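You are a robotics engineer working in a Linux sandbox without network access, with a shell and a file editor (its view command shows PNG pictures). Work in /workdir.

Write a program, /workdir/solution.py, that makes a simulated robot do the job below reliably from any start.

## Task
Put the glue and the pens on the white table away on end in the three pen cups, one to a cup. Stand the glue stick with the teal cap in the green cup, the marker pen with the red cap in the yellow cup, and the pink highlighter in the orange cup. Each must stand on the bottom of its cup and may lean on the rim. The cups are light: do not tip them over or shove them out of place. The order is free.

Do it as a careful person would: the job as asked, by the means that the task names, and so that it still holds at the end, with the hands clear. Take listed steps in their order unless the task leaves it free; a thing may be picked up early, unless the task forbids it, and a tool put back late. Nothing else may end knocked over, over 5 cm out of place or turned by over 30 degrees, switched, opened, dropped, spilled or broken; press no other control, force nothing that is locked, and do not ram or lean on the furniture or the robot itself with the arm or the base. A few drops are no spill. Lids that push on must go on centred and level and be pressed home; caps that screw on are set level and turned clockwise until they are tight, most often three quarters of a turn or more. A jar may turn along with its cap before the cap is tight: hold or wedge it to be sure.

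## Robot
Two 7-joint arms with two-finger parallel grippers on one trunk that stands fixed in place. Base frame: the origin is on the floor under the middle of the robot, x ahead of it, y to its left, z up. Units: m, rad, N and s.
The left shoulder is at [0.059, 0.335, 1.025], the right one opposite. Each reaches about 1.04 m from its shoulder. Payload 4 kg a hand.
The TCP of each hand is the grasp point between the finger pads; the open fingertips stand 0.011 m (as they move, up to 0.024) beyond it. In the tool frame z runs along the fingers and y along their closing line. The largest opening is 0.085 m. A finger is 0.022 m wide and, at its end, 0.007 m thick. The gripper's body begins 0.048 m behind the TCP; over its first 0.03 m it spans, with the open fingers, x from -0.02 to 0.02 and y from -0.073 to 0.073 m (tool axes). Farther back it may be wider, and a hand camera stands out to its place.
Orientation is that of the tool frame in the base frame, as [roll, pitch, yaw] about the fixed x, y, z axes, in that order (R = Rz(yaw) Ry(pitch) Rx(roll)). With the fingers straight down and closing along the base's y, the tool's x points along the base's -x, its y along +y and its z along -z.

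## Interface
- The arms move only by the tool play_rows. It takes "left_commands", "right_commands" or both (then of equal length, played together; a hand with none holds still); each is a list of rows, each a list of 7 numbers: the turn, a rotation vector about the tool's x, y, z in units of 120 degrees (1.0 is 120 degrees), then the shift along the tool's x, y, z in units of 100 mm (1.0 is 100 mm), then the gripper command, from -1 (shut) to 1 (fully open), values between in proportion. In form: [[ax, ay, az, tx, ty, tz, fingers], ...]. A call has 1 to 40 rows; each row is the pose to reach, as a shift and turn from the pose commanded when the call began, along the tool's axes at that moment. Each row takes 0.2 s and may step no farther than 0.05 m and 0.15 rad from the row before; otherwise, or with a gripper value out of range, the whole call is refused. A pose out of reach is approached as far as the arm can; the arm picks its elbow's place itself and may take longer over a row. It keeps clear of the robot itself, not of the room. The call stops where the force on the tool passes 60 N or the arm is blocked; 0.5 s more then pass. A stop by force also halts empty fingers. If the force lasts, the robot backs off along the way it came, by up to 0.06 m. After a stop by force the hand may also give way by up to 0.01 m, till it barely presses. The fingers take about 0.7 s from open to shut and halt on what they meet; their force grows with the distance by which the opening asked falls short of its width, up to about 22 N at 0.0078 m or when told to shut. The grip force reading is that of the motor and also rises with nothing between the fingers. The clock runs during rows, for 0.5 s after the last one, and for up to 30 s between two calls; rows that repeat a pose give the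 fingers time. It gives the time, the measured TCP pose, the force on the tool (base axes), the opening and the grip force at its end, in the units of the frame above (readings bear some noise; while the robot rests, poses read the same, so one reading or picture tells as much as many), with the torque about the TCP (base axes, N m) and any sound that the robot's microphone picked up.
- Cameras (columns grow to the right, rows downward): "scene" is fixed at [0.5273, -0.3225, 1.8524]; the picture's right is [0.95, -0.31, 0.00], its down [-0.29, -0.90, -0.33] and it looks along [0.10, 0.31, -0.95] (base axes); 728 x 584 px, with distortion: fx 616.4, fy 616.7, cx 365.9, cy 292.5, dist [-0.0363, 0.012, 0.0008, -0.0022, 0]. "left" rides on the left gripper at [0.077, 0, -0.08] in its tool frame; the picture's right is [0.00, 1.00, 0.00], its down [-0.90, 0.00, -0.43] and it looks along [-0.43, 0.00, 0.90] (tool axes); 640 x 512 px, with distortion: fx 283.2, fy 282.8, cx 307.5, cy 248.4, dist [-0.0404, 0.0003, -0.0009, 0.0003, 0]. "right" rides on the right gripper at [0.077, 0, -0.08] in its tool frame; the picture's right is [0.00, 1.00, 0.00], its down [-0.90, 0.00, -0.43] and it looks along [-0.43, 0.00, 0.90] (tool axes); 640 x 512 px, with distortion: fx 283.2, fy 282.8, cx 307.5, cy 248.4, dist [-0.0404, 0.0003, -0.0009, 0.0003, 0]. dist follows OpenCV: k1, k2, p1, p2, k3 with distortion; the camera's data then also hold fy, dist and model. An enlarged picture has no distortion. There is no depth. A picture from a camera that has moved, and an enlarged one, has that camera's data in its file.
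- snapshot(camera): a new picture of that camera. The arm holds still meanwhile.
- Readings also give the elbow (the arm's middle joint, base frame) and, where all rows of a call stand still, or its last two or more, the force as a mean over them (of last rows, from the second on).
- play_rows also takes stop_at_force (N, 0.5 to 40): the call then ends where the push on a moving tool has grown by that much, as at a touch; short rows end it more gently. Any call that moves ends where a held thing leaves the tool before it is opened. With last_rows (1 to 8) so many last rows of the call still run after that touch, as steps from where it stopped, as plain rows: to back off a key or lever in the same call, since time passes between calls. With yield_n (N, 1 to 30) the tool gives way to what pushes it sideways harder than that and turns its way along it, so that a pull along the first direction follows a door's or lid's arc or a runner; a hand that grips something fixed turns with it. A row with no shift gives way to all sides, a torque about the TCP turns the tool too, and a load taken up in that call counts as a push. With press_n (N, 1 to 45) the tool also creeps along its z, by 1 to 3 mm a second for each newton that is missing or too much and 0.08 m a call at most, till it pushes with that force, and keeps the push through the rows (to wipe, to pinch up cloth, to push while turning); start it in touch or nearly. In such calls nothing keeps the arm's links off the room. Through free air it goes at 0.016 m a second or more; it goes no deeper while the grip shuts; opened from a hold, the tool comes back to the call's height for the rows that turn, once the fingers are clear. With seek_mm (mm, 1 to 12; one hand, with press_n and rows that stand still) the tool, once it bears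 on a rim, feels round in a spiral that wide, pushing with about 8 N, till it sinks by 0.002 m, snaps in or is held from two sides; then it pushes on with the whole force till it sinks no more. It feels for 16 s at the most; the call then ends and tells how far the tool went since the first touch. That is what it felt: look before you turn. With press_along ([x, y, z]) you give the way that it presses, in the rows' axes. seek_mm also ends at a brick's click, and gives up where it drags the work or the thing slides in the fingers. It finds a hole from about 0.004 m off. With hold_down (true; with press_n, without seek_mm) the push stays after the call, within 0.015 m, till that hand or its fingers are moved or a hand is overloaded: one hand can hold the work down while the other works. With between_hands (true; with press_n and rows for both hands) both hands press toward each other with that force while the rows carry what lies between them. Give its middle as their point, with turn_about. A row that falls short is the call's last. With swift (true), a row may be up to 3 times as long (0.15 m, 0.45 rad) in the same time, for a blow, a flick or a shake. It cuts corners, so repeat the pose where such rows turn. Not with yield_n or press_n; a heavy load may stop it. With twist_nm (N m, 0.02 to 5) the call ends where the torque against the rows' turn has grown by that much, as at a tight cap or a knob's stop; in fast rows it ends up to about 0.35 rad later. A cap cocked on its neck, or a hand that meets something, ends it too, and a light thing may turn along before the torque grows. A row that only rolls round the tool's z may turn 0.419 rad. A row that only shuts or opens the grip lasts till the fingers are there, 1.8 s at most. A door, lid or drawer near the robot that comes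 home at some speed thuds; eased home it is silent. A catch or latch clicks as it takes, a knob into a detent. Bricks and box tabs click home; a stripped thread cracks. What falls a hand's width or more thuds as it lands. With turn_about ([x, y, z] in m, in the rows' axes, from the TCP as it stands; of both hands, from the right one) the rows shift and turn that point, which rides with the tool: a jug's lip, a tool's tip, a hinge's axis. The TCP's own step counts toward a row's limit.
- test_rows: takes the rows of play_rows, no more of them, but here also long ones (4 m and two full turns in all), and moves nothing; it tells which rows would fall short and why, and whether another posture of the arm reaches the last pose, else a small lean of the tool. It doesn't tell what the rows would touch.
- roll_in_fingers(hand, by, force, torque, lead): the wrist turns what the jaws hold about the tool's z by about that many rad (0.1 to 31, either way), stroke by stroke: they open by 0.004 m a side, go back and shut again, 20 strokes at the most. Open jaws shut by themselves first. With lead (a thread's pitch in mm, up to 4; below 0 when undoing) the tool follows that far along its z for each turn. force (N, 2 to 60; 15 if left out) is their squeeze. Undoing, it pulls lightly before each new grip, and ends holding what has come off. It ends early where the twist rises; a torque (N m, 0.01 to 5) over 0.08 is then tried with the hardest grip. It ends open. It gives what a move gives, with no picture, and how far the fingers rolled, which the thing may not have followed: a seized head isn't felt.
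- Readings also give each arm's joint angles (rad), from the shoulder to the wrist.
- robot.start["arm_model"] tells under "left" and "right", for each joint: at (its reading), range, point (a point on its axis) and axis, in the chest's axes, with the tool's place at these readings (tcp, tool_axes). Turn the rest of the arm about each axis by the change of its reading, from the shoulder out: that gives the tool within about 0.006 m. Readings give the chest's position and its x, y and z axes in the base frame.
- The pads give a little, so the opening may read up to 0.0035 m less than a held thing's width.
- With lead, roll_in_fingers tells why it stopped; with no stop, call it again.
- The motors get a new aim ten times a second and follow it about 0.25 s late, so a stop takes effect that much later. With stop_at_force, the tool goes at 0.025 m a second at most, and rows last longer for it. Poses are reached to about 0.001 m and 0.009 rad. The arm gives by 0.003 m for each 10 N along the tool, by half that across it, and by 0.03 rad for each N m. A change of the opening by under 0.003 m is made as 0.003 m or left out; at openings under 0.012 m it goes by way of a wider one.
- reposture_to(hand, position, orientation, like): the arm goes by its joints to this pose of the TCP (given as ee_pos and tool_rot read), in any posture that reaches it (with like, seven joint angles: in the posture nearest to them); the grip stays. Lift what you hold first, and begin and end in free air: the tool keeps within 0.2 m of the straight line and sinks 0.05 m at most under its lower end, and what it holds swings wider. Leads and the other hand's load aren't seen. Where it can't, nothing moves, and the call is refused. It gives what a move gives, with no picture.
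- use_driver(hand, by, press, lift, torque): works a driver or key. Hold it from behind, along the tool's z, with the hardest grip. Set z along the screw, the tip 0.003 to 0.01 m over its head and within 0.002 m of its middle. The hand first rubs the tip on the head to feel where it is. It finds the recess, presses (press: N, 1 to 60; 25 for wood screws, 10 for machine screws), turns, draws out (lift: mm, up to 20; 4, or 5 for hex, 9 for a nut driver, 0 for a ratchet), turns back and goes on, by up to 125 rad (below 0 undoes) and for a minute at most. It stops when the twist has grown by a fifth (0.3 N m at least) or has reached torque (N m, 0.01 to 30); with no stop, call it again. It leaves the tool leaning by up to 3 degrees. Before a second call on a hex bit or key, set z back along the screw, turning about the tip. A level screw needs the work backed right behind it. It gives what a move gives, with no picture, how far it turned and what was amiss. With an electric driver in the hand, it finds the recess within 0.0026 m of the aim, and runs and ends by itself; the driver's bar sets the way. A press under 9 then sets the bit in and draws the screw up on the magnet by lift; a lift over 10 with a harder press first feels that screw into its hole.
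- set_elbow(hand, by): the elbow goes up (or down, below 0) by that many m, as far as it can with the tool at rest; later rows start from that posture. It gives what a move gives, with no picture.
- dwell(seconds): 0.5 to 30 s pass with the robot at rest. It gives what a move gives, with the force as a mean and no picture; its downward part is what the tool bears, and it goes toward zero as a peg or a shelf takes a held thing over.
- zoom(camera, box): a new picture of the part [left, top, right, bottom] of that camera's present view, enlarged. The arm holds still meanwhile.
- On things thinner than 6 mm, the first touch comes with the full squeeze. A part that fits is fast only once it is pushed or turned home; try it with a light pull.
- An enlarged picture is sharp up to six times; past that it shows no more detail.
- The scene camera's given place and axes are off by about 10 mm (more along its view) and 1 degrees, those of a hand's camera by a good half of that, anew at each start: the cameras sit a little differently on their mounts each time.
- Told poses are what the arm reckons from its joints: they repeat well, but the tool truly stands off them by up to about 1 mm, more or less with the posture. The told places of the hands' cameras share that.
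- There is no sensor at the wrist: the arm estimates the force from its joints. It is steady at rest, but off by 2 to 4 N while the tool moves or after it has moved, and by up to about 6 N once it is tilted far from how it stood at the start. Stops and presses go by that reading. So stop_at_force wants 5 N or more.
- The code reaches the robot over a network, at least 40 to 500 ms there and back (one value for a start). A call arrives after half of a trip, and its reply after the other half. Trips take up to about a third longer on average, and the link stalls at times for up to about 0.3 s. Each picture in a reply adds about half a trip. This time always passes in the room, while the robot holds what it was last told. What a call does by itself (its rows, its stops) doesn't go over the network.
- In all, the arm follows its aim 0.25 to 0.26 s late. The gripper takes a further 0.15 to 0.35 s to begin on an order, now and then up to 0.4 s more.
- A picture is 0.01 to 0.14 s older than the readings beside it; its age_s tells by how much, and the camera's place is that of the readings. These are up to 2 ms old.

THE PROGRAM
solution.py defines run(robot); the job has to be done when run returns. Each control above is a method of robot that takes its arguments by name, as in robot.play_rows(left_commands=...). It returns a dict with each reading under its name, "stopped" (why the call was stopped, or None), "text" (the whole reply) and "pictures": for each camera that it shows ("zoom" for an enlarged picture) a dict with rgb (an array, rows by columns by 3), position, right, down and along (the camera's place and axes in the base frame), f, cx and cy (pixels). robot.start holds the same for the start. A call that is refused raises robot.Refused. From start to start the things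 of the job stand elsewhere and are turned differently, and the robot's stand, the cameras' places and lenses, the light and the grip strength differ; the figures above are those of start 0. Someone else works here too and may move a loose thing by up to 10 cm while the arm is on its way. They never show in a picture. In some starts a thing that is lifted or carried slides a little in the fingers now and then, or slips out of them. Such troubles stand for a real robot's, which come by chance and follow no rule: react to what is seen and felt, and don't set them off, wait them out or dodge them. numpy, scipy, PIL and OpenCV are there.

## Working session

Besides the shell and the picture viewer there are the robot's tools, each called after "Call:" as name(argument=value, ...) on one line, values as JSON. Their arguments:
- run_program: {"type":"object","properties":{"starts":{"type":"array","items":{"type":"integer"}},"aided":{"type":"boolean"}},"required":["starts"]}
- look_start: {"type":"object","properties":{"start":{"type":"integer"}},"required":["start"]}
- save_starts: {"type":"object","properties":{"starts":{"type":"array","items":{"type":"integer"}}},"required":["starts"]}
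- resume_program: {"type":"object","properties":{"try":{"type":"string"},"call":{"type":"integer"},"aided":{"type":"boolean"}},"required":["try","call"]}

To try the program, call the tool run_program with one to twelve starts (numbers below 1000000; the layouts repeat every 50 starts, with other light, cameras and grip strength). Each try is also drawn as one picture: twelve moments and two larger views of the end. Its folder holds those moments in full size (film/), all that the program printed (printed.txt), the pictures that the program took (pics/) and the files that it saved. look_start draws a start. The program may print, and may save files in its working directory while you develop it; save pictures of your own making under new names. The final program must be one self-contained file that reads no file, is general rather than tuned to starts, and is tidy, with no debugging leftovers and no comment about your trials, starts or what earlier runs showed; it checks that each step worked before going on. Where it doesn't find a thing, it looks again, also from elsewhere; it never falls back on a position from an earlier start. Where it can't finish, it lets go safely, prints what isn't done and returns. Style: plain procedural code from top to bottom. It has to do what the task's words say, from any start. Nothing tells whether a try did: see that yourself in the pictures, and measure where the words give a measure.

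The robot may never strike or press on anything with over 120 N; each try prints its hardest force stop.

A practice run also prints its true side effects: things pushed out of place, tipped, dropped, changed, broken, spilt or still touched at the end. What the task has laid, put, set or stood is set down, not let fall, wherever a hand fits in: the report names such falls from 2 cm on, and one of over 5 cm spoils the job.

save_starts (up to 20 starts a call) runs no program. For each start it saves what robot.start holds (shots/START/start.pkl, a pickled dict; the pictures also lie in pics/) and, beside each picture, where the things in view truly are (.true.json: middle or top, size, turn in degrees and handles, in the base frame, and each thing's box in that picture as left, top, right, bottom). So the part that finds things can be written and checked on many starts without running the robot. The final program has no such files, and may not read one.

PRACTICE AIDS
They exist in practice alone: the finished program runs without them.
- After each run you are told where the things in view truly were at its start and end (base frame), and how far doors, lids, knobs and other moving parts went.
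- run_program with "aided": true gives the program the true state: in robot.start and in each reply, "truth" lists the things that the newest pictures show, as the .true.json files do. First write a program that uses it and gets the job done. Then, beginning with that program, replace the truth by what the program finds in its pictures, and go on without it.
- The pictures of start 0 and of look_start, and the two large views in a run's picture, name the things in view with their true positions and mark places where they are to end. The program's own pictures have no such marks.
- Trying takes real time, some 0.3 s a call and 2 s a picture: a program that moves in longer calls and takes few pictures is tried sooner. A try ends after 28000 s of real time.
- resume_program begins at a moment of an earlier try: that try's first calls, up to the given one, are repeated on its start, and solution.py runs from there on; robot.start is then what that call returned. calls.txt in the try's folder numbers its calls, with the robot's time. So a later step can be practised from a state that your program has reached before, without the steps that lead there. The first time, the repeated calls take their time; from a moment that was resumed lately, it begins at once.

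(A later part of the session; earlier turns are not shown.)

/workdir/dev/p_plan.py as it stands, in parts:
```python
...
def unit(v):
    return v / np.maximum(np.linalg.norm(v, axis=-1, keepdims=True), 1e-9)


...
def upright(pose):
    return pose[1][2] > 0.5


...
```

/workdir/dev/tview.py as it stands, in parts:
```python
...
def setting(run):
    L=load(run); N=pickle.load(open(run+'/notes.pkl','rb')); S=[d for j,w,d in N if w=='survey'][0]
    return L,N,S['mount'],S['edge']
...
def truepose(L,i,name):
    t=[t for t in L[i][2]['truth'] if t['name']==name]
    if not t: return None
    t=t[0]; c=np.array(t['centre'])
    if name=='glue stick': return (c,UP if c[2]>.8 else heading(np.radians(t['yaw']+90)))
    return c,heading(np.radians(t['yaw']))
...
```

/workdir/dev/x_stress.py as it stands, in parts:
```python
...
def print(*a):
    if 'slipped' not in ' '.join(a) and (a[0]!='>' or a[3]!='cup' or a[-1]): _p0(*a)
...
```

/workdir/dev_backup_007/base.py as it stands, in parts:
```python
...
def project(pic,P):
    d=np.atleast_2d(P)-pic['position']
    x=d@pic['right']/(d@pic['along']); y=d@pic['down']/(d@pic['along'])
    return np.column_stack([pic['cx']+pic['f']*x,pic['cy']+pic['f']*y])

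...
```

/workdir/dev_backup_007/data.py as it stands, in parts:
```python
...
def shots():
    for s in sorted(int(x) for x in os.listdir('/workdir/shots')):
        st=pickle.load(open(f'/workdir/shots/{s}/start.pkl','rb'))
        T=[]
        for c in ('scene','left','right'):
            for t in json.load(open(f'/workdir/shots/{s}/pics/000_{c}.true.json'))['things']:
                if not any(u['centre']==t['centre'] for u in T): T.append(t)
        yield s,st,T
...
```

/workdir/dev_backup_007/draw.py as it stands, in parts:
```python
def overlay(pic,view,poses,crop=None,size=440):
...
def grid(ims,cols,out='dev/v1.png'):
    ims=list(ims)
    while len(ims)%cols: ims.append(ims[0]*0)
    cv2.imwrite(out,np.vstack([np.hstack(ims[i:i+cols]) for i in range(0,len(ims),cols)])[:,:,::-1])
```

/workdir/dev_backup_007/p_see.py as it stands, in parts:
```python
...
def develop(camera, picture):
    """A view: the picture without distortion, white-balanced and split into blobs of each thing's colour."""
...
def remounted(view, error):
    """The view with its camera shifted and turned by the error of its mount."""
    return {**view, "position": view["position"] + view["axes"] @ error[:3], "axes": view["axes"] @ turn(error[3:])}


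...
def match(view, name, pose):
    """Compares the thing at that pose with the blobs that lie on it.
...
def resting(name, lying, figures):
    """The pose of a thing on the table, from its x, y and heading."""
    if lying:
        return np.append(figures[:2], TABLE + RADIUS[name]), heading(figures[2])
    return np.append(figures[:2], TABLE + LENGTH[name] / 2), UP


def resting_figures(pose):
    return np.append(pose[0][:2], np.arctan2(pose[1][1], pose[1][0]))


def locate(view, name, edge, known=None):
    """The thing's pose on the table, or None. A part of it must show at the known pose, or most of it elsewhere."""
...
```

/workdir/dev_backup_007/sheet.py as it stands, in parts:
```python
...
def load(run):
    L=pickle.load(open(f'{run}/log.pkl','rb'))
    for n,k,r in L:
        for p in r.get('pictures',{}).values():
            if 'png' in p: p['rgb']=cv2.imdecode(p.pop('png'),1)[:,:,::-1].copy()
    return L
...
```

```bash
cd /workdir && cat dev/p_plan.py && cat dev/tview.py && cat dev/x_log.py && cat dev/x_stress.py && cat dev/build.sh
```

```text
# ---------------------------------------------------------------- geometry and kinematics

def unit(v):
    return v / np.maximum(np.linalg.norm(v, axis=-1, keepdims=True), 1e-9)


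def turn(rotvec):
    return Rotation.from_rotvec(rotvec).as_matrix()


def turn_vector(matrix):
    return Rotation.from_matrix(matrix).as_rotvec()


def heading(angle):
    return np.stack([np.cos(angle), np.sin(angle), 0 * angle], -1)


def arm_chain(start, hand):
    model = start["arm_model"][hand]
    axes, origin = np.array(start["chest axes"]).T, np.array(start["chest position"])
    return {"at": np.array(model["at"]), "limit": np.array(model["range"]).T,
            "point": np.array(model["point"]) @ axes.T + origin, "axis": unit(np.array(model["axis"]) @ axes.T),
            "tcp": axes @ model["tcp"] + origin, "tool": axes @ np.array(model["tool_axes"]).T}


def forward(arm, joints):
    """Tool positions, tool axes and Jacobians for a batch of postures."""
    rot, shift, points, axes = np.tile(np.eye(3), (len(joints), 1, 1)), 0.0, [], []
    for j in range(7):
        points.append(rot @ arm["point"][j] + shift)
        axes.append(rot @ arm["axis"][j])
        rot = rot @ turn(np.outer(joints[:, j] - arm["at"][j], arm["axis"][j]))
        shift = points[-1] - rot @ arm["point"][j]
    pos, points, axes = rot @ arm["tcp"] + shift, np.stack(points, 1), np.stack(axes, 1)
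    return pos, rot @ arm["tool"], np.concatenate([np.cross(axes, pos[:, None] - points), 0.3 * axes], 2)


def inverse(arm, joints, pos, rot, steps):
    """Damped least squares from the given postures; also gives what is left of the error."""
    for _ in range(steps):
        p, r, jac = forward(arm, joints)
        error = np.hstack([pos - p, 0.3 * turn_vector(rot @ r.transpose(0, 2, 1))])
        step = (jac @ np.linalg.solve(jac.transpose(0, 2, 1) @ jac + 1e-4 * np.eye(6), error[..., None]))[..., 0]
        joints = joints + step * np.minimum(1, 0.5 / np.abs(step).max(1, keepdims=True).clip(1e-9))
    return joints, np.linalg.norm(error, axis=1)


def posture_cost(arm, joints, error):
    """Low for an elbow-up posture that is clear of the joint limits and of the straight wrist."""
    room = np.minimum(joints - arm["limit"][0], arm["limit"][1] - joints)
    cost = 4 * (np.maximum(0, 1 - room / 0.45) ** 2).sum(1) + 3 * np.maximum(0, 1 - np.abs(joints[:, 5]) / 0.5) ** 2
    cost += 0.5 * joints[:, 2] ** 2 + 0.5 * (joints[:, 5] < 0)
    return np.where((room.min(1) < 0.04) | (error > 0.004) | (joints[:, 1] < -0.3), np.inf, cost)


def postures(arm, pos, rot):
    """Several postures for each pose: the pose's index, the joints and their cost."""
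    seeds = np.array([[0, 0.9, j3, 1.1, j5, j6, 0] for j3 in (-0.5, 0, 0.5) for j5, j6 in ((0, 1), (-1.6, 1), (1.6, 1), (0, -1))])
    index = np.repeat(np.arange(len(pos)), len(seeds))
    joints, error = inverse(arm, np.tile(seeds, (len(pos), 1)), pos[index], rot[index], 25)
    joints = (joints + np.pi) % (2 * np.pi) - np.pi
    return index, joints, posture_cost(arm, joints, error)


def follow(arm, joints, pos, rot):
    """Follows a batch of paths; gives the last postures and the worst cost on the way."""
    worst = np.zeros(len(joints))
    for k in range(pos.shape[1]):
        joints, error = inverse(arm, joints, pos[:, k], rot[:, k], 3)
        worst = np.maximum(worst, posture_cost(arm, joints, error))
    return joints, worst


def blend(rot0, rot1, long_way, count):
    """Orientations between two batches: the tool's z swings straight over while the tool rolls about it."""
    normal = np.cross(rot0[:, :, 2], rot1[:, :, 2])
    angle = np.arctan2(np.linalg.norm(normal, axis=1), (rot0[:, :, 2] * rot1[:, :, 2]).sum(1))
    swing = unit(normal) * angle[:, None]
    rest = (turn(swing) @ rot0).transpose(0, 2, 1) @ rot1
    roll = np.arctan2(rest[:, 1, 0], rest[:, 0, 0])
    roll = roll - long_way * 2 * np.pi * np.sign(roll)
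    rots = [turn(t * swing) @ rot0 @ turn(np.outer(t * roll, UP)) for t in np.linspace(0, 1, count)]
    return np.stack(rots, 1), angle + np.abs(roll)


# ---------------------------------------------------------------- room around the hand

def fingertip(opening):
    """How far the fingertips stand beyond the TCP."""
    return np.sqrt(0.057 ** 2 - (opening / 2 - 0.0055) ** 2) - 0.033


def hand_balls(opening):
    """The hand as balls (x, y, z, radius) in the tool frame."""
    y, z = 500 * opening, 1000 * fingertip(opening)
    side = [(x, y + t, z - back, 0) for x in (-11, 0, 11) for t in (0, 7) for back in (0, 9, 18, 36)]
    side += [(0, y + 7, z - 13, 7), (0, y + 7, z - 26, 7), (-7, y + 7, z - 42, 8), (7, y + 7, z - 42, 8)]
    side += [(0, y + 24 + t * (38 - y), z - 45 - t * (z + 27), 11) for t in np.linspace(0, 1, 5)]
    side += [(-11, y / 2 + 10, -45, 10), (11, y / 2 + 10, -45, 10), (0, 20, -72, 25), (60, 26, -155, 25)]
    body = [(0, 0, -back, 41) for back in range(115, 300, 30)] + [(0, 0, -310, 52)]
    body += [(-44, 0, -90, 22), (-44, 0, -112, 22), (82, 0, -100, 25), (52, 0, -118, 14), (60, 0, -155, 25)]
    return np.array(side + [(x, -y, z, r) for x, y, z, r in side] + body) / 1000


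def item_balls(name, hold):
    """The held thing as balls in the tool frame."""
    foot, down = hold
    back = np.linspace(RADIUS[name], LENGTH[name] - RADIUS[name], 8)
    return np.column_stack([foot - np.outer(back, down), np.full(8, RADIUS[name])])


def carried(balls, pos, rot):
    return balls[:, :3] @ np.swapaxes(rot, -1, -2) + pos[..., None, :]


def table_depth(edge, points):
    """How far behind the table's front edge the points lie."""
    return points[..., 0] - edge[0] - edge[1] * points[..., 1]


def clearance(world, balls, pos, rot, skip):
    """Least gap between the balls and the loose things or the machines on the table."""
    points = carried(balls, pos, rot)
    depth = table_depth(world["edge"], points)
    gap = np.minimum(np.maximum(FREE_DEPTH - depth, points[..., 2] - TABLE - 0.32),
                     np.maximum(COMPUTER_DEPTH - depth, points[..., 1] - COMPUTER_SIDE))
    for name, cup in JOBS.items():
        if cup in world["pose"] and cup not in skip:
            filled = name in world["done"]
            out = np.linalg.norm(points[..., :2] - world["pose"][cup][0][:2], axis=-1) - CUP_RADIUS
            over = points[..., 2] - (TABLE + CUP_FLOOR + LENGTH[name] if filled else RIM)
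            out = out - 0.15 * filled * np.clip(points[..., 2] - RIM, 0, 0.05)
            gap = np.minimum(gap, np.hypot(np.maximum(out, 0), np.maximum(over, 0)) + np.minimum(np.maximum(out, over), 0))
        if name in world["pose"] and name not in skip:
            centre, axis = world["pose"][name]
            half = LENGTH[name] / 2 - RADIUS[name] / 2
            along = np.clip((points - centre) @ axis, -half, half)
            gap = np.minimum(gap, np.linalg.norm(points - centre - along[..., None] * axis, axis=-1) - RADIUS[name])
    return (gap - balls[:, 3]).min(-1)


def gap_cost(gap):
    return np.where(gap < 0.003, np.inf, 6 * np.maximum(0, 1 - gap / 0.025) ** 2)


def reach_cost(arm, pos, rot):
    """The cost of reaching a pose and rising straight up from it."""
    cost = 0
    for rise in (0, 0.12):
        spare = WRIST_REACH - np.linalg.norm(pos + rise * UP - WRIST_BACK * rot[..., 2] - arm["point"][1], axis=-1)
        cost = cost + np.where(spare < 0, np.inf, 2 * np.maximum(0, 1 - spare / 0.03) ** 2)
    return cost


# ---------------------------------------------------------------- choosing how to take and set a thing

def upright(pose):
    return pose[1][2] > 0.5


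def grasp(name, pose, style):
    """Tool pose, hold and opening for a style of grip.

    The hold is the thing's far end (its foot) and the way to that end, in the tool frame. Of the style, "end" tells which
    end is the foot, "place" how far from the other end the pads begin, "pitch" the fingers' angle from square across the
    thing to along it, "side" whether the camera is on the foot's side, and "spare" how much wider than the thing they open.
    For an upright thing "angle" is the hand's heading. For a lying one it is the skew that the closing fingers take out by
    turning the thing, and "roll" leans the hand sideways.
    """
    centre, axis = pose
    tip, sin, cos = fingertip(2 * RADIUS[name]), np.sin(style["pitch"]), np.cos(style["pitch"])
    pivot = centre - style["end"] * axis * (LENGTH[name] / 2 - style["place"])
    opening = 2 * RADIUS[name] + style["spare"]
    if upright(pose):
        down, across, deep = -UP, heading(style["angle"]), (tip - 0.007) * cos
    else:
        down = turn(style["angle"] * UP) @ (style["end"] * axis)
        across = turn(style["roll"] * down) @ -UP
        deep = tip * cos + 0.011 * sin - RADIUS[name] + 0.002 + (opening / 2 + 0.002) * abs(style["roll"])
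    z, x = sin * down + cos * across, style["side"] * (cos * down - sin * across)
    rot = np.column_stack([x, np.cross(z, x), z])
    pos = pivot - (tip * sin - 0.011 * cos) * down - deep * across
    foot = pivot + (LENGTH[name] - style["place"]) * down
    return pos, rot, (rot.T @ (foot - pos), rot.T @ down), opening


def grip_style(end, place, pitch, spare, angle=0, side=1, roll=0):
    return {"end": end, "place": place, "pitch": np.radians(pitch), "spare": spare, "angle": np.radians(angle), "side": side,
            "roll": np.radians(roll)}


def cup_place(name, pitch):
    """The place for the pads that keeps the fingers out of the cup's way."""
    return GRIP_DEPTH[name] - 0.022 * np.cos(np.radians(pitch))


def grip_styles(name, pose, for_cup):
    """All styles of grip for a thing, each with a cost for being awkward."""
    if upright(pose):
        return [(grip_style(-1, cup_place(name, pitch), pitch, 0.035, angle, side), ((90 - pitch) / 30) ** 2)
                for pitch in (90, 80, 70, 60, 50) for side in (1, -1) for angle in range(0, 360, 20)]
    if for_cup:
        return [(grip_style(end, cup_place(name, pitch), pitch, 0.024 + abs(skew) / 1900, skew),
                 ((pitch - 45) / 18) ** 2 + abs(skew) / 4 + 2 * (name == "glue stick" and end > 0))
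                for end in (1, -1) for pitch in (25, 35, 45, 55) for skew in range(-40, 41, 10)]
    fits = [(0.024 + abs(skew) / 1900, skew, 0) for skew in range(-48, 49, 12)] + [(0.012, 0, roll) for roll in (-24, -15, 0, 15, 24)]
    return [(grip_style(end, place, pitch, spare, skew, 1, roll),
             4 * abs(place / LENGTH[name] - 0.45) + abs(skew) / 8 + (roll / 11) ** 2 + (spare < 0.02))
            for end in (1, -1) for pitch in (0, 10, 20, 35, 50) for spare, skew, roll in fits
            for place in np.linspace(0.007 if pitch else -0.008, LENGTH[name] - 0.012, 6)]


def grasp_cost(world, hand, name, style, leeway=0):
    """The cost of the grip: for the reach, the room round the open hand, and the room for the thing to turn in."""
    pos, rot, hold, opening = grasp(name, world["pose"][name], style)
    cost = reach_cost(world["arm"][hand], pos, rot)
    if np.isfinite(cost):
        cost = cost + gap_cost(clearance(world, hand_balls(opening), pos, rot, (name,)) + leeway)
    if np.isfinite(cost) and style["angle"] and not upright(world["pose"][name]):
        turning = [grasp(name, world["pose"][name], {**style, "angle": share * style["angle"]})[:2] for share in (0, 0.5, 1)]
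        gaps = clearance(world, item_balls(name, hold), *map(np.array, zip(*turning)), (name,))
        cost = cost + gap_cost(gaps[1:].min() + max(0, 0.005 - gaps[0]) + leeway)
    return cost


def tool_for(hold, goals):
    """Tool poses that bring the held thing to the goals: its foot, the way to its foot and the fingers' closing line."""
    own = np.column_stack([np.cross([0, 1, 0], hold[1]), [0, 1, 0], hold[1]])
    rot = np.stack([np.cross(goals["side"], goals["down"]), goals["side"], goals["down"]], -1) @ own.T
    return goals["foot"] - rot @ hold[0], rot


def cup_goals(world, name):
    side = heading(np.radians(np.arange(0, 360, 12)))
    return {"foot": np.append(world["pose"][JOBS[name]][0][:2], TABLE + CUP_FLOOR), "down": -UP + 0 * side, "side": side,
            "cost": 0, "skip": (name, JOBS[name])}


def goal_costs(world, hand, name, hold, goals):
    pos, rot = tool_for(hold, goals)
    gap = clearance(world, hand_balls(2 * RADIUS[name] + 0.012), pos, rot, goals["skip"])
    return goals["cost"] + gap_cost(gap) + reach_cost(world["arm"][hand], pos, rot)


def table_goals(world, name):
    """Roomy spots on the table from where a hand can take the thing to its cup."""
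    pose = world["pose"][name]
    depth, y, angle = (a.ravel() for a in np.meshgrid((0.07, 0.10, 0.13), np.arange(-0.45, 0.46, 0.05), np.radians(np.arange(0, 360, 30))))
    centre = np.column_stack([world["edge"][0] + world["edge"][1] * y + depth, y, pose[0][2] + 0 * y])
    down = -UP + 0 * centre if upright(pose) else heading(angle)
    side = heading(angle - np.pi / 2)
    goals, reverse = ({"foot": centre + way * LENGTH[name] / 2, "down": way, "side": sign * side, "cost": 0, "skip": (name,)}
                      for sign, way in ((1, down), (-1, down if upright(pose) else -down)))
    pitch = 80 if upright(pose) else 45
    hold = grasp(name, pose, grip_style(-1, cup_place(name, pitch), pitch, 0))[2]
    cost = np.full(len(y), np.inf)
    for hand in HANDS:
        onward = np.minimum(*(goal_costs(world, hand, name, hold, g) for g in (goals, reverse)))
        cost = np.minimum(cost, onward + goal_costs(world, hand, name, hold, cup_goals(world, name)).min())
    pos, rot = tool_for(hold, goals)
    cost += gap_cost(clearance(world, item_balls(name, hold), pos, rot, (name,)) / 2 - 0.005)
    cost += 150 * np.maximum(0, 0.04 - depth + np.abs(down[:, 0]) * LENGTH[name] / 2)
    distance = np.linalg.norm(centre - pose[0], axis=1)
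    cost += 12 * distance + np.where((distance < 0.04) & (np.abs(down @ pose[1]) > 0.9), np.inf, 0)
    best = np.argsort(cost)[:60]
    return {**goals, "cost": cost[best], **{key: goals[key][best] for key in ("foot", "down", "side")}}


def lifted(world, name, hold, pos, rot):
    """The tool's place with the thing just off the table, and drawn back if it lies close under the printers."""
    balls = item_balls(name, hold)
    back = max(0, (table_depth(world["edge"], carried(balls, pos, rot)) + balls[:, 3]).max() - FREE_DEPTH + 0.015)
    return pos + [-back, 0, CARRY_RISES[0]]


def routes(world, name, start, ends):
    """Two ways for the thing's middle to each end, and their costs: the straight one, and the one where a fall does least harm."""
    t, bends = np.linspace(0, 1, 16)[:, None], np.reshape(np.meshgrid(*[np.linspace(-0.2, 0.2, 9)] * 2), (2, -1))
    ways = start + t * (ends[:, None, None] - start) + (3 * t * (1 - t) * np.hstack([1 - t, t]) @ bends).T[..., None] * [1, 0, 0]
    away = {cup: np.linalg.norm(ways[..., :2] - world["pose"][cup][0][:2], axis=-1) for cup in CUPS if cup in world["pose"]}
    raised, depth = 1.0 * (np.min(list(away.values()), 0) < 0.075), table_depth(world["edge"], ways)
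    harm = 0.1 + (0.2 + raised) * (np.exp((0.06 - depth) / 0.03) + np.exp((depth - 0.21) / 0.02))
    harm += sum(away[cup] < 0.06 for cup in away if cup != JOBS[name])
    travel = np.linalg.norm(np.gradient(ways[..., :2], axis=-2), axis=-1) + CUP_HEIGHT * np.abs(np.gradient(raised, axis=-1))
    risk = (harm * travel).sum(-1)
    chosen = np.arange(len(ends))[:, None], np.column_stack([np.full(len(ends), risk.shape[1] // 2), risk.argmin(1)])
    return ways[chosen], np.log(risk[chosen] / risk.min(1, keepdims=True)) * 3


def carries(world, hand, name, hold, pos, rot, joints, goals):
    """Paths of the held thing to above a goal and down onto it, each with its cost, the best first.

    They keep low, and rise only over what is in the way.
    """
    cost = goal_costs(world, hand, name, hold, goals)
    usable, long_way, bent = np.reshape(np.meshgrid(np.flatnonzero(np.isfinite(cost)), (0, 1), (0, 1)), (3, -1))
    if not len(usable):
        return []
    (end_pos, end_rot), cost = (a[usable] for a in tool_for(hold, goals)), cost[usable]
    rots, turned = blend(np.tile(rot, (len(cost), 1, 1)), end_rot, long_way, 16)
    middle, balls = hold[0] - hold[1] * LENGTH[name] / 2, np.vstack([hand_balls(2 * RADIUS[name]), item_balls(name, hold)])
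    ends, which = np.unique((end_pos + end_rot @ middle).round(4), axis=0, return_inverse=True)
    way, risk = (a[which.ravel(), bent] for a in routes(world, name, pos + rot @ middle, ends))
    path = way - rots @ middle
    path[..., 2] += TABLE - (carried(balls, path, rots)[..., 2] - balls[:, 3]).min(-1)
    gaps = np.array([clearance(world, balls, path + rise * UP, rots, (name,)) for rise in CARRY_RISES])
    wanted = np.minimum(0.02, clearance(world, balls, pos, rot, (name,)) - 0.001 + 0.002 * np.arange(16))
    level = maximum_filter1d((gaps < np.minimum(wanted, gaps[-1] - 0.002)).sum(0), 3)
    gap, rise = np.take_along_axis(gaps, level[None], 0)[0], np.take(CARRY_RISES, level)
    cost = cost + risk + gap_cost(np.where(gap < wanted, gap, 1).min(1)) + 0.3 * turned + 10 * rise.mean(1)
    path[..., 2] += rise
    path = np.concatenate([path, (path[:, -1:] + end_pos[:, None]) / 2, end_pos[:, None]], 1)
    rots = np.concatenate([rots, rots[:, -1:], rots[:, -1:]], 1)
    cost += follow(world["arm"][hand], np.tile(joints, (len(cost), 1)), path, rots)[1]
    return [(cost[i], list(zip(path[i], rots[i]))) for i in np.argsort(cost)[:12] if np.isfinite(cost[i])]


def plans_for(world, name, for_cup):
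    """Ways to take the thing and to stand it in its cup, or else to move it to a handier spot; the best first."""
    plans, pose = [], world["pose"][name]
    goals = cup_goals(world, name) if for_cup else table_goals(world, name)
    for hand in HANDS:
        arm, picks = world["arm"][hand], []
        for style, cost in grip_styles(name, pose, for_cup):
            cost += grasp_cost(world, hand, name, style)
            if np.isfinite(cost):
                pos, rot, hold, _ = grasp(name, pose, style)
                picks.append((cost, goal_costs(world, hand, name, hold, goals).min(), style, pos, rot, hold))
        picks = sorted((p for p in picks if np.isfinite(p[1])), key=lambda p: p[0] + p[1])[:150]
        if not picks:
            continue
        index, joints, posture = postures(arm, np.array([p[3] for p in picks]), np.array([p[4] for p in picks]))
        rank, tried = posture + np.array([p[0] + p[1] for p in picks])[index], []
        for k in np.argsort(rank):
            cost, _, style, pos, rot, hold = picks[index[k]]
            kind = (style["end"], style["pitch"], style["roll"])
            if not np.isfinite(rank[k]) or len(tried) >= 12:
                break
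            if (kind, index[k], joints[k, 5] > 0) in tried or sum(kind == old[0] for old in tried) >= 3:
                continue
            tried.append((kind, index[k], joints[k, 5] > 0))
            ways = carries(world, hand, name, hold, lifted(world, name, hold, pos, rot), rot, joints[k], goals)
            if ways:
                plans.append({"cost": cost + posture[k] + ways[0][0], "name": name, "hand": hand, "style": style,
                              "joints": joints[k], "paths": [path for _, path in ways], "goals": goals, "for cup": for_cup})
    return sorted(plans, key=lambda p: p["cost"])
from t6 import *
exec(open('dev/draw.py').read())
np.set_printoptions(precision=3,suppress=True,linewidth=170)
def setting(run):
    L=load(run); N=pickle.load(open(run+'/notes.pkl','rb')); S=[d for j,w,d in N if w=='survey'][0]
    return L,N,S['mount'],S['edge']
def getview(L,i,mount):
    c,p=next(iter(L[i][2]['pictures'].items())); return p,remounted(develop(c,p),mount[c])
def truepose(L,i,name):
    t=[t for t in L[i][2]['truth'] if t['name']==name]
    if not t: return None
    t=t[0]; c=np.array(t['centre'])
    if name=='glue stick': return (c,UP if c[2]>.8 else heading(np.radians(t['yaw']+90)))
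    return c,heading(np.radians(t['yaw']))
if __name__=='__main__':
    ims=[]; name=[n for n in JOBS if n.startswith(sys.argv[1])][0]
    for arg in sys.argv[2:]:
        run,idx=arg.split(':'); L,N,mount,edge=setting('runs/'+run)
        for i in map(int,idx.split(',')):
            p,v=getview(L,i,mount); tp=truepose(L,i,name)
            if tp is None: continue
            cands=[tp,(tp[0],-tp[1])] if not upright(tp) else [tp]
            res=[fit(v,name,lambda f:resting(name,not upright(c),f),resting_figures(c),(0.004,0.004,0.08)) for c in cands]
            k=int(np.argmax([r['on']*r['shown'] for f,r in res])); r=res[k][1]; tp=cands[k]
            got=locate(v,name,edge); m=match(v,name,got) if got else None
            print(run,i,v['camera'],'true: on %.2f beyond %.2f shown %.2f'%(r['on'],r['beyond'],r['shown']),'| found',None if got is None else (got[0],got[1],'on %.2f shown %.2f'%(m['on'],m['shown'])))
            im=overlay(p,v,{name:tp},(name,tp),300); cv2.putText(im,'%s %d'%(run[-7:],i),(3,15),0,.5,(255,0,0)); ims.append(im)
    grid(ims,5)


import pickle as _pickle, builtins as _b
class _Spy:
    def __init__(s, robot):
        s._r=robot; s.start=robot.start; s.Refused=robot.Refused; s.log=[('start',{},robot.start)]; s.notes=[]
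    def __getattr__(s,n):
        def f(**k):
            try: r=getattr(s._r,n)(**k)
            except s.Refused as e:
                s.log.append((n,k,{'text':'REFUSED '+str(e)})); print('  [%s refused]'%n); raise
            s.log.append((n,k,r))
            if r.get('stopped') and 'as much as was asked' not in r['stopped'] and 'left the tool' not in r['stopped']: print('  [%s stopped: %s]'%(n,r['stopped'][:70]))
            return r
        return f
_spy=[None]
def print(*a): _b.print(len(_spy[0].log)-1,*a)
def _wrap(name,show):
    f=globals()[name]
    def g(*a,**k):
        r=f(*a,**k); _spy[0].notes.append((len(_spy[0].log)-1,name,show(a,r))); return r
    globals()[name]=g
def _above(a,r):
    p=a[1]; s=p['style']; print('>',p['name'][:4],p['hand'],'cup' if p['for cup'] else 'RELAY','%.1f'%p['cost'],'e%d p%.0f s%d a%.0f r%.0f d%.0f'%(s['end'],np.degrees(s['pitch']),s['side'],np.degrees(s['angle']),np.degrees(s['roll']),1000*s['place']),'' if r else 'NOT READY'); return {k:p[k] for k in ('name','hand','style','cost','joints')}
_wrap('go_above',_above)
_wrap('observe',lambda a,r:{'pose':dict(a[0]['pose']),'on':r['on table'],'in':r['in cup'],'camera':r['camera']})
_wrap('survey',lambda a,r:{'mount':a[0].get('mount'),'edge':a[0].get('edge')})
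_wrap('seen_hold',lambda a,r:{'name':a[1],'hold':a[2],'end':a[3],'pos':a[4],'rot':a[5],'seen':r})
_wrap('lower',lambda a,r:{'d':tool_pose(a[0],a[1])[0]-a[2],'ok':r,'stop':a[0]['reading']['stopped']})
_run=run
def run(robot):
    spy=_spy[0]=_Spy(robot)
    try: _run(spy)
    finally:
        for n,k,r in spy.log:
            for p in r.get('pictures',{}).values():
                p['png']=cv2.imencode('.jpg',p.pop('rgb')[:,:,::-1],[1,97,cv2.IMWRITE_JPEG_SAMPLING_FACTOR,cv2.IMWRITE_JPEG_SAMPLING_FACTOR_444])[1]
        _pickle.dump(spy.log,open('log.pkl','wb')); _pickle.dump(spy.notes,open('notes.pkl','wb'))

import random as _random, sys as _sys
_move=move; _drops=[0]; _rnd=_random.Random()
def move(world, hand, path, step=0.03, **guard):
    if _sys._getframe(1).f_code.co_name=='carry' and len(path)==16 and _drops[0]<_MAXD and world['tried'][-1]['for cup'] and _rnd.random()<0.8:
        _drops[0]+=1
        (pos, rot), poses = tool_pose(world, hand), []
        for p, r in path:
            twist = turn_vector(rot.T @ r)
            count = max(1, int(np.ceil(max(np.linalg.norm(p - pos) / step, np.linalg.norm(twist) / 0.13))))
            poses += [(pos + (p - pos) * k / count, rot @ turn(twist * k / count)) for k in range(1, count + 1)]
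            pos, rot = p, r
        poses=poses[:40]; k=_rnd.randrange(len(poses)-3)
        rows=rows_for(world,hand,poses[:k+5])
        for row in rows[hand+'_commands'][k:]: row[6]=-0.1
        world['reading']=dict(world['robot'].play_rows(**rows)); world['reading']['stopped']='left the tool'
        world['opening'][hand]=0.04
        _spy[0].notes.append((len(_spy[0].log)-1,'drop',{'name':world['held'],'pose':poses[min(k+1,len(poses)-1)],'frac':k/len(poses)}))
        return False
    return _move(world,hand,path,step,**guard)
_p0=print
def print(*a):
    if 'slipped' not in ' '.join(a) and (a[0]!='>' or a[3]!='cup' or a[-1]): _p0(*a)
_MAXD=10
_np=next_plans
def next_plans(world, found):
    if found|world['done']!=set(COLOUR):
        _p0('UNACCOUNTED',set(COLOUR)-found-world['done']); return []
    return _np(world,found)
_MAXD=8
cd /workdir; cat dev/p_head.py dev/p_plan.py dev/p_see.py dev/p_move.py dev/p_main.py $1 > solution.py; python -m py_compile solution.py && wc -l solution.py
```

```bash
cd /workdir && cp solution.py dev/x_zoomtest.py; sh dev/build.sh; ls runs; cat dev/t6.py; cat dev/draw.py; cat dev/data.py; python - <<'E'
import pickle
L=pickle.load(open('runs/010_start54/log.pkl','rb'))
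print(type(L),len(L))
for e in L:
    print(type(e), [type(x) for x in e] if isinstance(e,tuple) else list(e)[:5])
E
cat dev/x_zoomtest.py
```

```text
966 solution.py
002_start0
003_start0
004_start0
005_start1
005_start11
005_start16
005_start3
005_start4
005_start5
005_start7
005_start8
006_start1
006_start7
007_start0
007_start16
007_start2
007_start3
007_start4
007_start8
008_start11
008_start12
008_start5
008_start9
009_start52
009_start54
009_start61
009_start62
010_start54
from data import *
import time
exec(''.join(open(f'dev/{f}.py').read() for f in ('p_head','p_plan','p_see')))
np.set_printoptions(precision=1,suppress=True,linewidth=170)
def tpose(T):
    pose={}; cups=sorted([t for t in T if t['name']=='pen cup'],key=lambda t:-t['centre'][1])
    for c,t in zip(CUPS,cups): pose[c]=(np.array(t['centre']),UP)
    for t in T:
        if t['name'] in JOBS: pose[t['name']]=(np.array(t['centre']),UP if t['name']=='glue stick' else heading(np.radians(t['yaw'])))
    return pose
if __name__=='__main__':
  for s,st,T in shots():
    tp=tpose(T)
    for c in ('scene','left','right'):
        t=time.time(); v=develop(c,st['pictures'][c]); out=[]
        for n in COLOUR:
            p=locate(v,n,(0.6,0))
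            out.append('%-22s'%('-' if p is None else '%s %s'%(1000*(p[0]-tp[n][0])[:2], '' if n in CUPS else '%.0f'%np.degrees(np.arccos(np.clip(p[1]@tp[n][1],-1,1))))))
        print('%2d %-5s %.1fs'%(s,c,time.time()-t),*out)
def overlay(pic,view,poses,crop=None,size=440):
    rgb=cv2.undistort(pic['rgb'],view['lens'],np.array(pic['dist'])); x0,y0,k=0,0,1
    if crop is not None:
        P=np.vstack(outlines(view,*crop)); c=(P.max(0)+P.min(0))/2; r=max(20,(P.max(0)-P.min(0)).max()*0.62); x0,y0=c-r; k=size/(2*r)
        im=cv2.warpAffine(rgb,np.array([[k,0,-k*x0],[0,k,-k*y0]]),(size,size),flags=cv2.INTER_CUBIC)
    else: im=rgb.copy()
    for n,p in poses.items():
        if p is None: continue
        for o in outlines(view,n,p): cv2.polylines(im,[(((o-[x0,y0])*k).clip(-3000,3000)*16).astype(np.int32)],True,(0,0,255),1,cv2.LINE_AA,4)
        for b in view['blobs'][n]:
            for q in b: cv2.circle(im,tuple(int(x) for x in (q-[x0,y0])*k),0 if k<2 else 1,(255,255,0),-1)
    return im
def grid(ims,cols,out='dev/v1.png'):
    ims=list(ims)
    while len(ims)%cols: ims.append(ims[0]*0)
    cv2.imwrite(out,np.vstack([np.hstack(ims[i:i+cols]) for i in range(0,len(ims),cols)])[:,:,::-1])
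import pickle, json, glob, os, sys, cv2, numpy as np
sys.path.insert(0,'/workdir/dev')
from sheet import load, sheet
def shots():
    for s in sorted(int(x) for x in os.listdir('/workdir/shots')):
        st=pickle.load(open(f'/workdir/shots/{s}/start.pkl','rb'))
        T=[]
        for c in ('scene','left','right'):
            for t in json.load(open(f'/workdir/shots/{s}/pics/000_{c}.true.json'))['things']:
                if not any(u['centre']==t['centre'] for u in T): T.append(t)
        yield s,st,T
RUNS=['runs/004_start0']+sorted(glob.glob('runs/005_start*'))
<class 'list'> 12
<class 'tuple'> [<class 'str'>, <class 'dict'>, <class 'dict'>]
<class 'tuple'> [<class 'str'>, <class 'dict'>, <class 'dict'>]
<class 'tuple'> [<class 'str'>, <class 'dict'>, <class 'dict'>]
<class 'tuple'> [<class 'str'>, <class 'dict'>, <class 'dict'>]
<class 'tuple'> [<class 'str'>, <class 'dict'>, <class 'dict'>]
<class 'tuple'> [<class 'str'>, <class 'dict'>, <class 'dict'>]
<class 'tuple'> [<class 'str'>, <class 'dict'>, <class 'dict'>]
<class 'tuple'> [<class 'str'>, <class 'dict'>, <class 'dict'>]
<class 'tuple'> [<class 'str'>, <class 'dict'>, <class 'dict'>]
<class 'tuple'> [<class 'str'>, <class 'dict'>, <class 'dict'>]
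<class 'tuple'> [<class 'str'>, <class 'dict'>, <class 'dict'>]
<class 'tuple'> [<class 'str'>, <class 'dict'>, <class 'dict'>]
import pickle, numpy as np, cv2
def run(robot):
    out=[]
    for cam in ('scene','left','right'):
        r=robot.snapshot(camera=cam); p=r['pictures'][cam]; out.append(('snapshot',{'camera':cam},r))
        for t in r['truth']:
            if t['name'] in ('glue stick','marker pen','highlighter'):
                v=np.array(t['centre'])-p['position']; q=np.array([v@p['right'],v@p['down'],v@p['along']]); u=q[:2]/q[2]*p['f']+[p['cx'],p['cy']]
                h=0.12*p['f']/q[2]; H,W=p['rgb'].shape[:2]
                if not(0<u[0]<W and 0<u[1]<H): continue
                box=[int(max(0,u[0]-h)),int(max(0,u[1]-h)),int(min(W,u[0]+h)),int(min(H,u[1]+h))]
                z=robot.zoom(camera=cam,box=box); out.append(('zoom',{'camera':cam,'box':box,'name':t['name']},z))
                if t['name']=='glue stick': zz=z['pictures']['zoom']; print(cam,box,zz['rgb'].shape,{k:(np.round(v,3).tolist() if k not in('model','camera') else v) for k,v in zz.items() if k!='rgb'}, np.round(p['along'],3), z['text'][:200])
    try: z=robot.zoom(camera='scene',box=[-20,-20,60,60]); print('outside ok',z['pictures']['zoom']['rgb'].shape)
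    except robot.Refused as e: print(e)
    try: z=robot.zoom(camera='scene',box=[20.5,20.5,30.2,30.2]); print('tiny ok',z['pictures']['zoom']['rgb'].shape)
    except robot.Refused as e: print(e)
    pickle.dump(out,open('log.pkl','wb'))
```

```bash
cd /workdir && cat > dev/tz.py <<'E'
from t6 import *
L=pickle.load(open('runs/010_start54/log.pkl','rb'))
ims=[]
for n,k,r in L:
    p=next(iter(r['pictures'].values()))
    print(n,k,p['rgb'].shape,round(p['f']),[t['name'] for t in r.get('truth',[])][:8])
    if n=='zoom':
        im=cv2.resize(p['rgb'],(400,400),interpolation=cv2.INTER_AREA); cv2.putText(im,k['camera'],(3,15),0,.5,(255,0,0)); ims.append(im)
cv2.imwrite('dev/v1.png',np.vstack([np.hstack((ims+[ims[0]*0]*3)[i:i+3]) for i in range(0,len(ims),3)])[:,:,::-1])
E
python dev/tz.py
```

```text
snapshot {'camera': 'scene'} (584, 728, 3) 741 ['glue stick', 'pen cup', 'marker pen', 'pen cup', 'highlighter', 'pen cup']
zoom {'camera': 'scene', 'box': [101, 190, 235, 324], 'name': 'glue stick'} (581, 728, 3) 3202 ['glue stick', 'pen cup', 'marker pen', 'pen cup', 'highlighter', 'pen cup']
zoom {'camera': 'scene', 'box': [370, 268, 512, 409], 'name': 'marker pen'} (581, 728, 3) 3047 ['glue stick', 'pen cup', 'marker pen', 'pen cup', 'highlighter', 'pen cup']
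zoom {'camera': 'scene', 'box': [531, 308, 676, 453], 'name': 'highlighter'} (581, 728, 3) 2942 ['glue stick', 'pen cup', 'marker pen', 'pen cup', 'highlighter', 'pen cup']
snapshot {'camera': 'left'} (512, 640, 3) 283 ['glue stick', 'pen cup', 'marker pen', 'pen cup', 'highlighter', 'pen cup']
zoom {'camera': 'left', 'box': [135, 109, 273, 246], 'name': 'glue stick'} (512, 640, 3) 1030 ['glue stick', 'pen cup', 'marker pen', 'pen cup', 'highlighter', 'pen cup']
zoom {'camera': 'left', 'box': [396, 28, 521, 153], 'name': 'marker pen'} (512, 640, 3) 1068 ['glue stick', 'pen cup', 'marker pen', 'pen cup', 'highlighter', 'pen cup']
zoom {'camera': 'left', 'box': [516, 0, 634, 104], 'name': 'highlighter'} (512, 640, 3) 1148 ['glue stick', 'pen cup', 'marker pen', 'pen cup', 'highlighter', 'pen cup']
snapshot {'camera': 'right'} (512, 640, 3) 283 ['glue stick', 'pen cup', 'marker pen', 'pen cup', 'highlighter', 'pen cup']
zoom {'camera': 'right', 'box': [0, 0, 114, 70], 'name': 'glue stick'} (512, 640, 3) 1311 ['glue stick', 'pen cup', 'marker pen', 'pen cup', 'highlighter', 'pen cup']
zoom {'camera': 'right', 'box': [183, 70, 314, 201], 'name': 'marker pen'} (512, 640, 3) 1072 ['glue stick', 'pen cup', 'marker pen', 'pen cup', 'highlighter', 'pen cup']
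zoom {'camera': 'right', 'box': [310, 142, 451, 283], 'name': 'highlighter'} (512, 640, 3) 1012 ['glue stick', 'pen cup', 'marker pen', 'pen cup', 'highlighter', 'pen cup']
```

View /workdir/dev/v1.png

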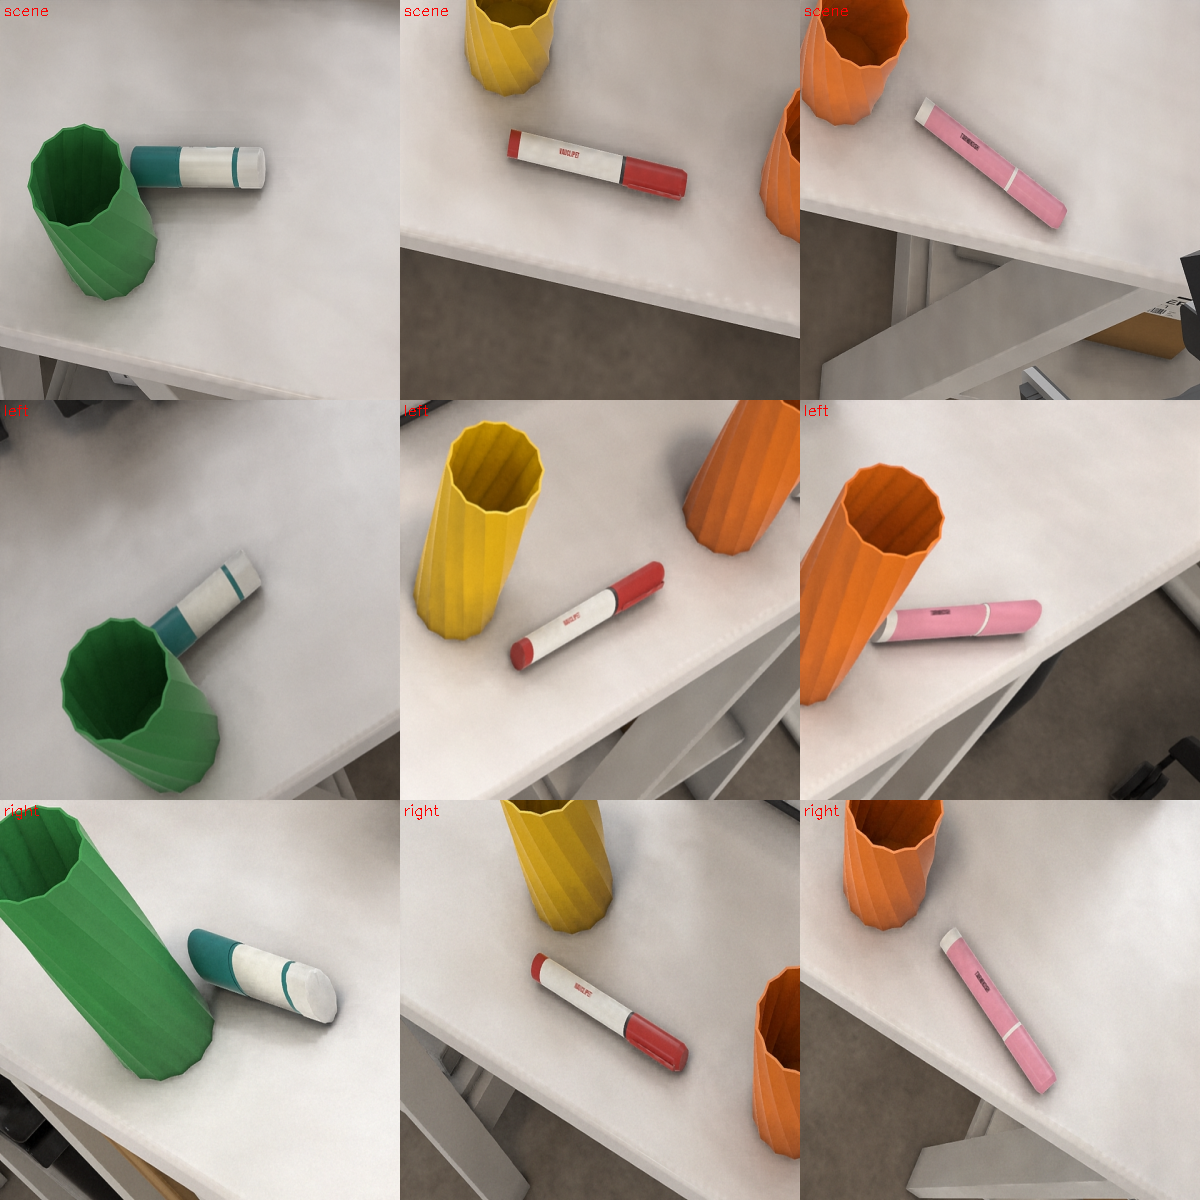

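```bash
cd /workdir && cat > dev/tz2.py <<'E'
from tview import *
L=pickle.load(open('runs/010_start54/log.pkl','rb'))
_,N,mount,edge=setting('runs/009_start54')
ims=[]
for i,(n,k,r) in enumerate(L):
    p=next(iter(r['pictures'].values())); c=k['camera']
    if n=='snapshot': parent=p; continue
    b=k['box']; print(c,k['name'],'mean parent',parent['rgb'][b[1]:b[3],b[0]:b[2]].reshape(-1,3).max(0), np.median(parent['rgb'][b[1]:b[3],b[0]:b[2]].reshape(-1,3),0),'zoom',np.median(p['rgb'].reshape(-1,3),0))
    p={'fy':p['f'],'dist':[0]*5,**p}
    name=k['name']; tp=truepose(L,i,name)
    for pp in (parent,p):
        v=remounted(develop(c,pp),mount[c])
        cands=[tp,(tp[0],-tp[1])] if not upright(tp) else [tp]
        res=[fit(v,name,lambda f:resting(name,not upright(c),f),resting_figures(c),(0.004,0.004,0.08)) for c in cands]
        j=int(np.argmax([r['on']*r['shown'] for f,r in res])); rr=res[j][1]; tq=cands[j]
        t=time.time(); got=locate(v,name,edge); m=match(v,name,got) if got else None
        print('   %.1fs'%(time.time()-t),'true: on %.2f beyond %.2f shown %.2f'%(rr['on'],rr['beyond'],rr['shown']),'| found',None if got is None else (1000*(got[0]-tq[0]),got[1]@tq[1],'on %.2f shown %.2f'%(m['on'],m['shown'])))
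        if name=='glue stick': ims.append(overlay(pp,v,{name:got or tq},(name,tq),300))
grid(ims,6)
E
python dev/tz2.py
```

```text
scene glue stick mean parent [224 218 211] [188. 182. 177.] zoom [189. 183. 178.]
   0.1s true: on 0.93 beyond 0.00 shown 0.49 | found None
   0.3s true: on 0.83 beyond 0.15 shown 0.74 | found None
scene marker pen mean parent [235 201 193] [166. 153. 144.] zoom [175. 160. 150.]
   0.1s true: on 1.00 beyond 0.00 shown 1.00 | found (array([-0.352, -1.192, -0.5  ]), np.float64(0.9999959487361565), 'on 1.00 shown 1.00')
   0.5s true: on 1.00 beyond 0.00 shown 1.00 | found (array([-0.395, -1.946, -0.5  ]), np.float64(0.9999972215171894), 'on 1.00 shown 1.00')
scene highlighter mean parent [233 189 185] [161. 141. 135.] zoom [187. 161. 154.]
   0.1s true: on 1.00 beyond 0.00 shown 1.00 | found (array([-1.07, -1.4 ,  0.  ]), np.float64(0.999940931221056), 'on 1.00 shown 1.00')
   0.2s true: on 1.00 beyond 0.00 shown 1.00 | found (array([-1.612, -1.442,  0.   ]), np.float64(0.9999964583465752), 'on 1.00 shown 1.00')
left glue stick mean parent [255 255 254] [241. 236. 231.] zoom [181. 176. 172.]
   0.1s true: on 0.81 beyond 0.00 shown 0.41 | found None
   0.2s true: on 0.72 beyond 0.17 shown 0.64 | found None
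left marker pen mean parent [249 243 239] [198. 177. 165.] zoom [196. 174. 163.]
   0.2s true: on 0.94 beyond 0.00 shown 0.81 | found (array([ 0.157, -1.24 , -0.5  ]), np.float64(0.999988369820695), 'on 0.94 shown 0.81')
   0.2s true: on 0.99 beyond 0.00 shown 0.87 | found (array([-0.819, -2.14 , -0.5  ]), np.float64(0.9999909612409702), 'on 0.99 shown 0.87')
left highlighter mean parent [232 219 212] [207. 182. 174.] zoom [214. 188. 180.]
   0.0s true: on 0.96 beyond 0.00 shown 0.91 | found None
   0.2s true: on 0.96 beyond 0.00 shown 0.93 | found (array([-2.937, -2.682,  0.   ]), np.float64(0.9999992031858813), 'on 0.96 shown 0.93')
right glue stick mean parent [247 250 243] [215. 210. 204.] zoom [211. 205. 199.]
   0.0s true: on 0.84 beyond 0.00 shown 0.39 | found None
   0.3s true: on 0.85 beyond 0.15 shown 0.69 | found None
right marker pen mean parent [255 247 243] [209. 197. 188.] zoom [187. 174. 165.]
   0.2s true: on 0.97 beyond 0.00 shown 0.89 | found (array([-0.136, -0.215, -0.5  ]), np.float64(0.9999706855070026), 'on 0.99 shown 0.89')
   0.4s true: on 0.99 beyond 0.00 shown 0.89 | found (array([-0.217, -1.678, -0.5  ]), np.float64(0.999995784596441), 'on 0.99 shown 0.89')
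right highlighter mean parent [255 240 236] [203. 187. 178.] zoom [201. 187. 178.]
   0.1s true: on 1.00 beyond 0.00 shown 1.00 | found (array([-5.008, -7.928,  0.   ]), np.float64(-0.9999835543892012), 'on 1.00 shown 1.00')
   0.2s true: on 1.00 beyond 0.00 shown 1.00 | found (array([-1.697, -1.757,  0.   ]), np.float64(0.9999908247535119), 'on 1.00 shown 1.00')
```

View /workdir/dev/v1.png

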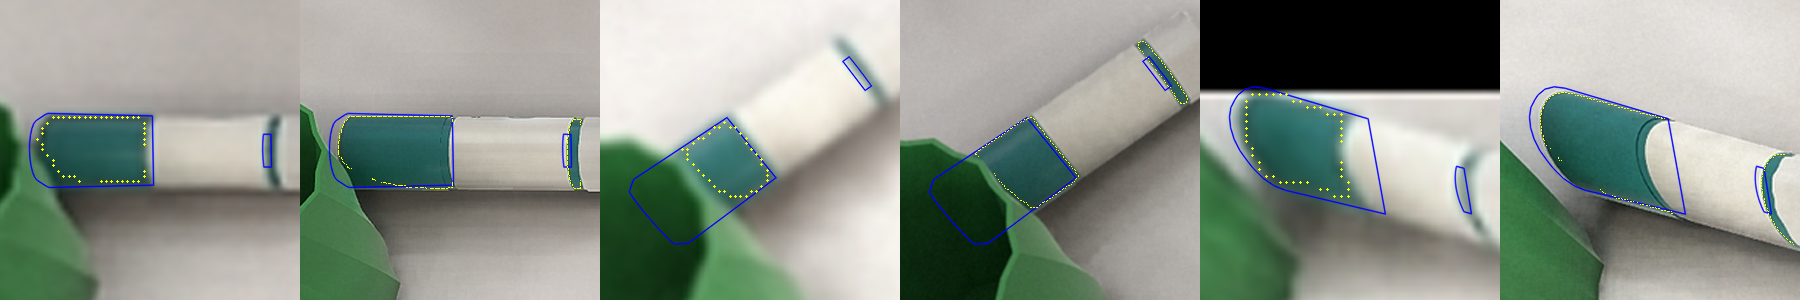

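```bash
cd /workdir && cat > dev/tz3.py <<'E'
from tview import *
for s,st,T in shots():
    print(s,[t['size'] for t in T if t['name']=='glue stick'],end='; ')
    if s>5: break
L=pickle.load(open('runs/010_start54/log.pkl','rb'))
_,N,mount,edge=setting('runs/009_start54')
ims=[]
for i,(n,k,r) in enumerate(L):
    if k.get('name')!='glue stick': continue
    p=next(iter(r['pictures'].values())); c=k['camera']; p={'fy':p['f'],'dist':[0]*5,**p}
    print([t for t in r['truth'] if t['name']=='glue stick'])
    v=remounted(develop(c,p),mount[c]); ce,ax=truepose(L,i,'glue stick')
    across=unit(np.cross(ax,v['position']-ce)); facing=np.cross(across,ax)
    s=np.arange(-60,60,.125)/1000; a=np.linspace(-1.5,1.5,200)
    P=ce+s[None,:,None]*ax+0.012*(np.cos(a)[:,None,None]*facing+np.sin(a)[:,None,None]*across)
    u=project(v,P).astype(np.float32); im=cv2.remap(p['rgb'],u[...,0],u[...,1],cv2.INTER_CUBIC)
    for m in range(-60,60,5): cv2.line(im,((m+60)*8,0),((m+60)*8,8 if m%10 else 20),(255,0,0)); (m%10) or cv2.putText(im,str(m),((m+60)*8-8,34),0,.4,(255,0,0))
    ims.append(im)
grid(ims,1)
E
python dev/tz3.py
```

```text
0 [[0.025, 0.024, 0.097]]; 1 [[0.025, 0.024, 0.097]]; 2 [[0.025, 0.024, 0.097]]; 3 [[0.025, 0.024, 0.097]]; 4 [[0.025, 0.024, 0.097]]; 5 [[0.025, 0.024, 0.097]]; 6 [[0.025, 0.024, 0.097]]; [{'name': 'glue stick', 'centre': [0.805, 0.399, 0.783], 'size': [0.025, 0.024, 0.097], 'yaw': 11.0, 'tilt': 90, 'foot_top_z': [0.77, 0.795]}]
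[{'name': 'glue stick', 'centre': [0.805, 0.399, 0.783], 'size': [0.025, 0.024, 0.097], 'yaw': 11.0, 'tilt': 90, 'foot_top_z': [0.77, 0.795]}]
[{'name': 'glue stick', 'centre': [0.805, 0.399, 0.783], 'size': [0.025, 0.024, 0.097], 'yaw': 11.0, 'tilt': 90, 'foot_top_z': [0.77, 0.795]}]
```

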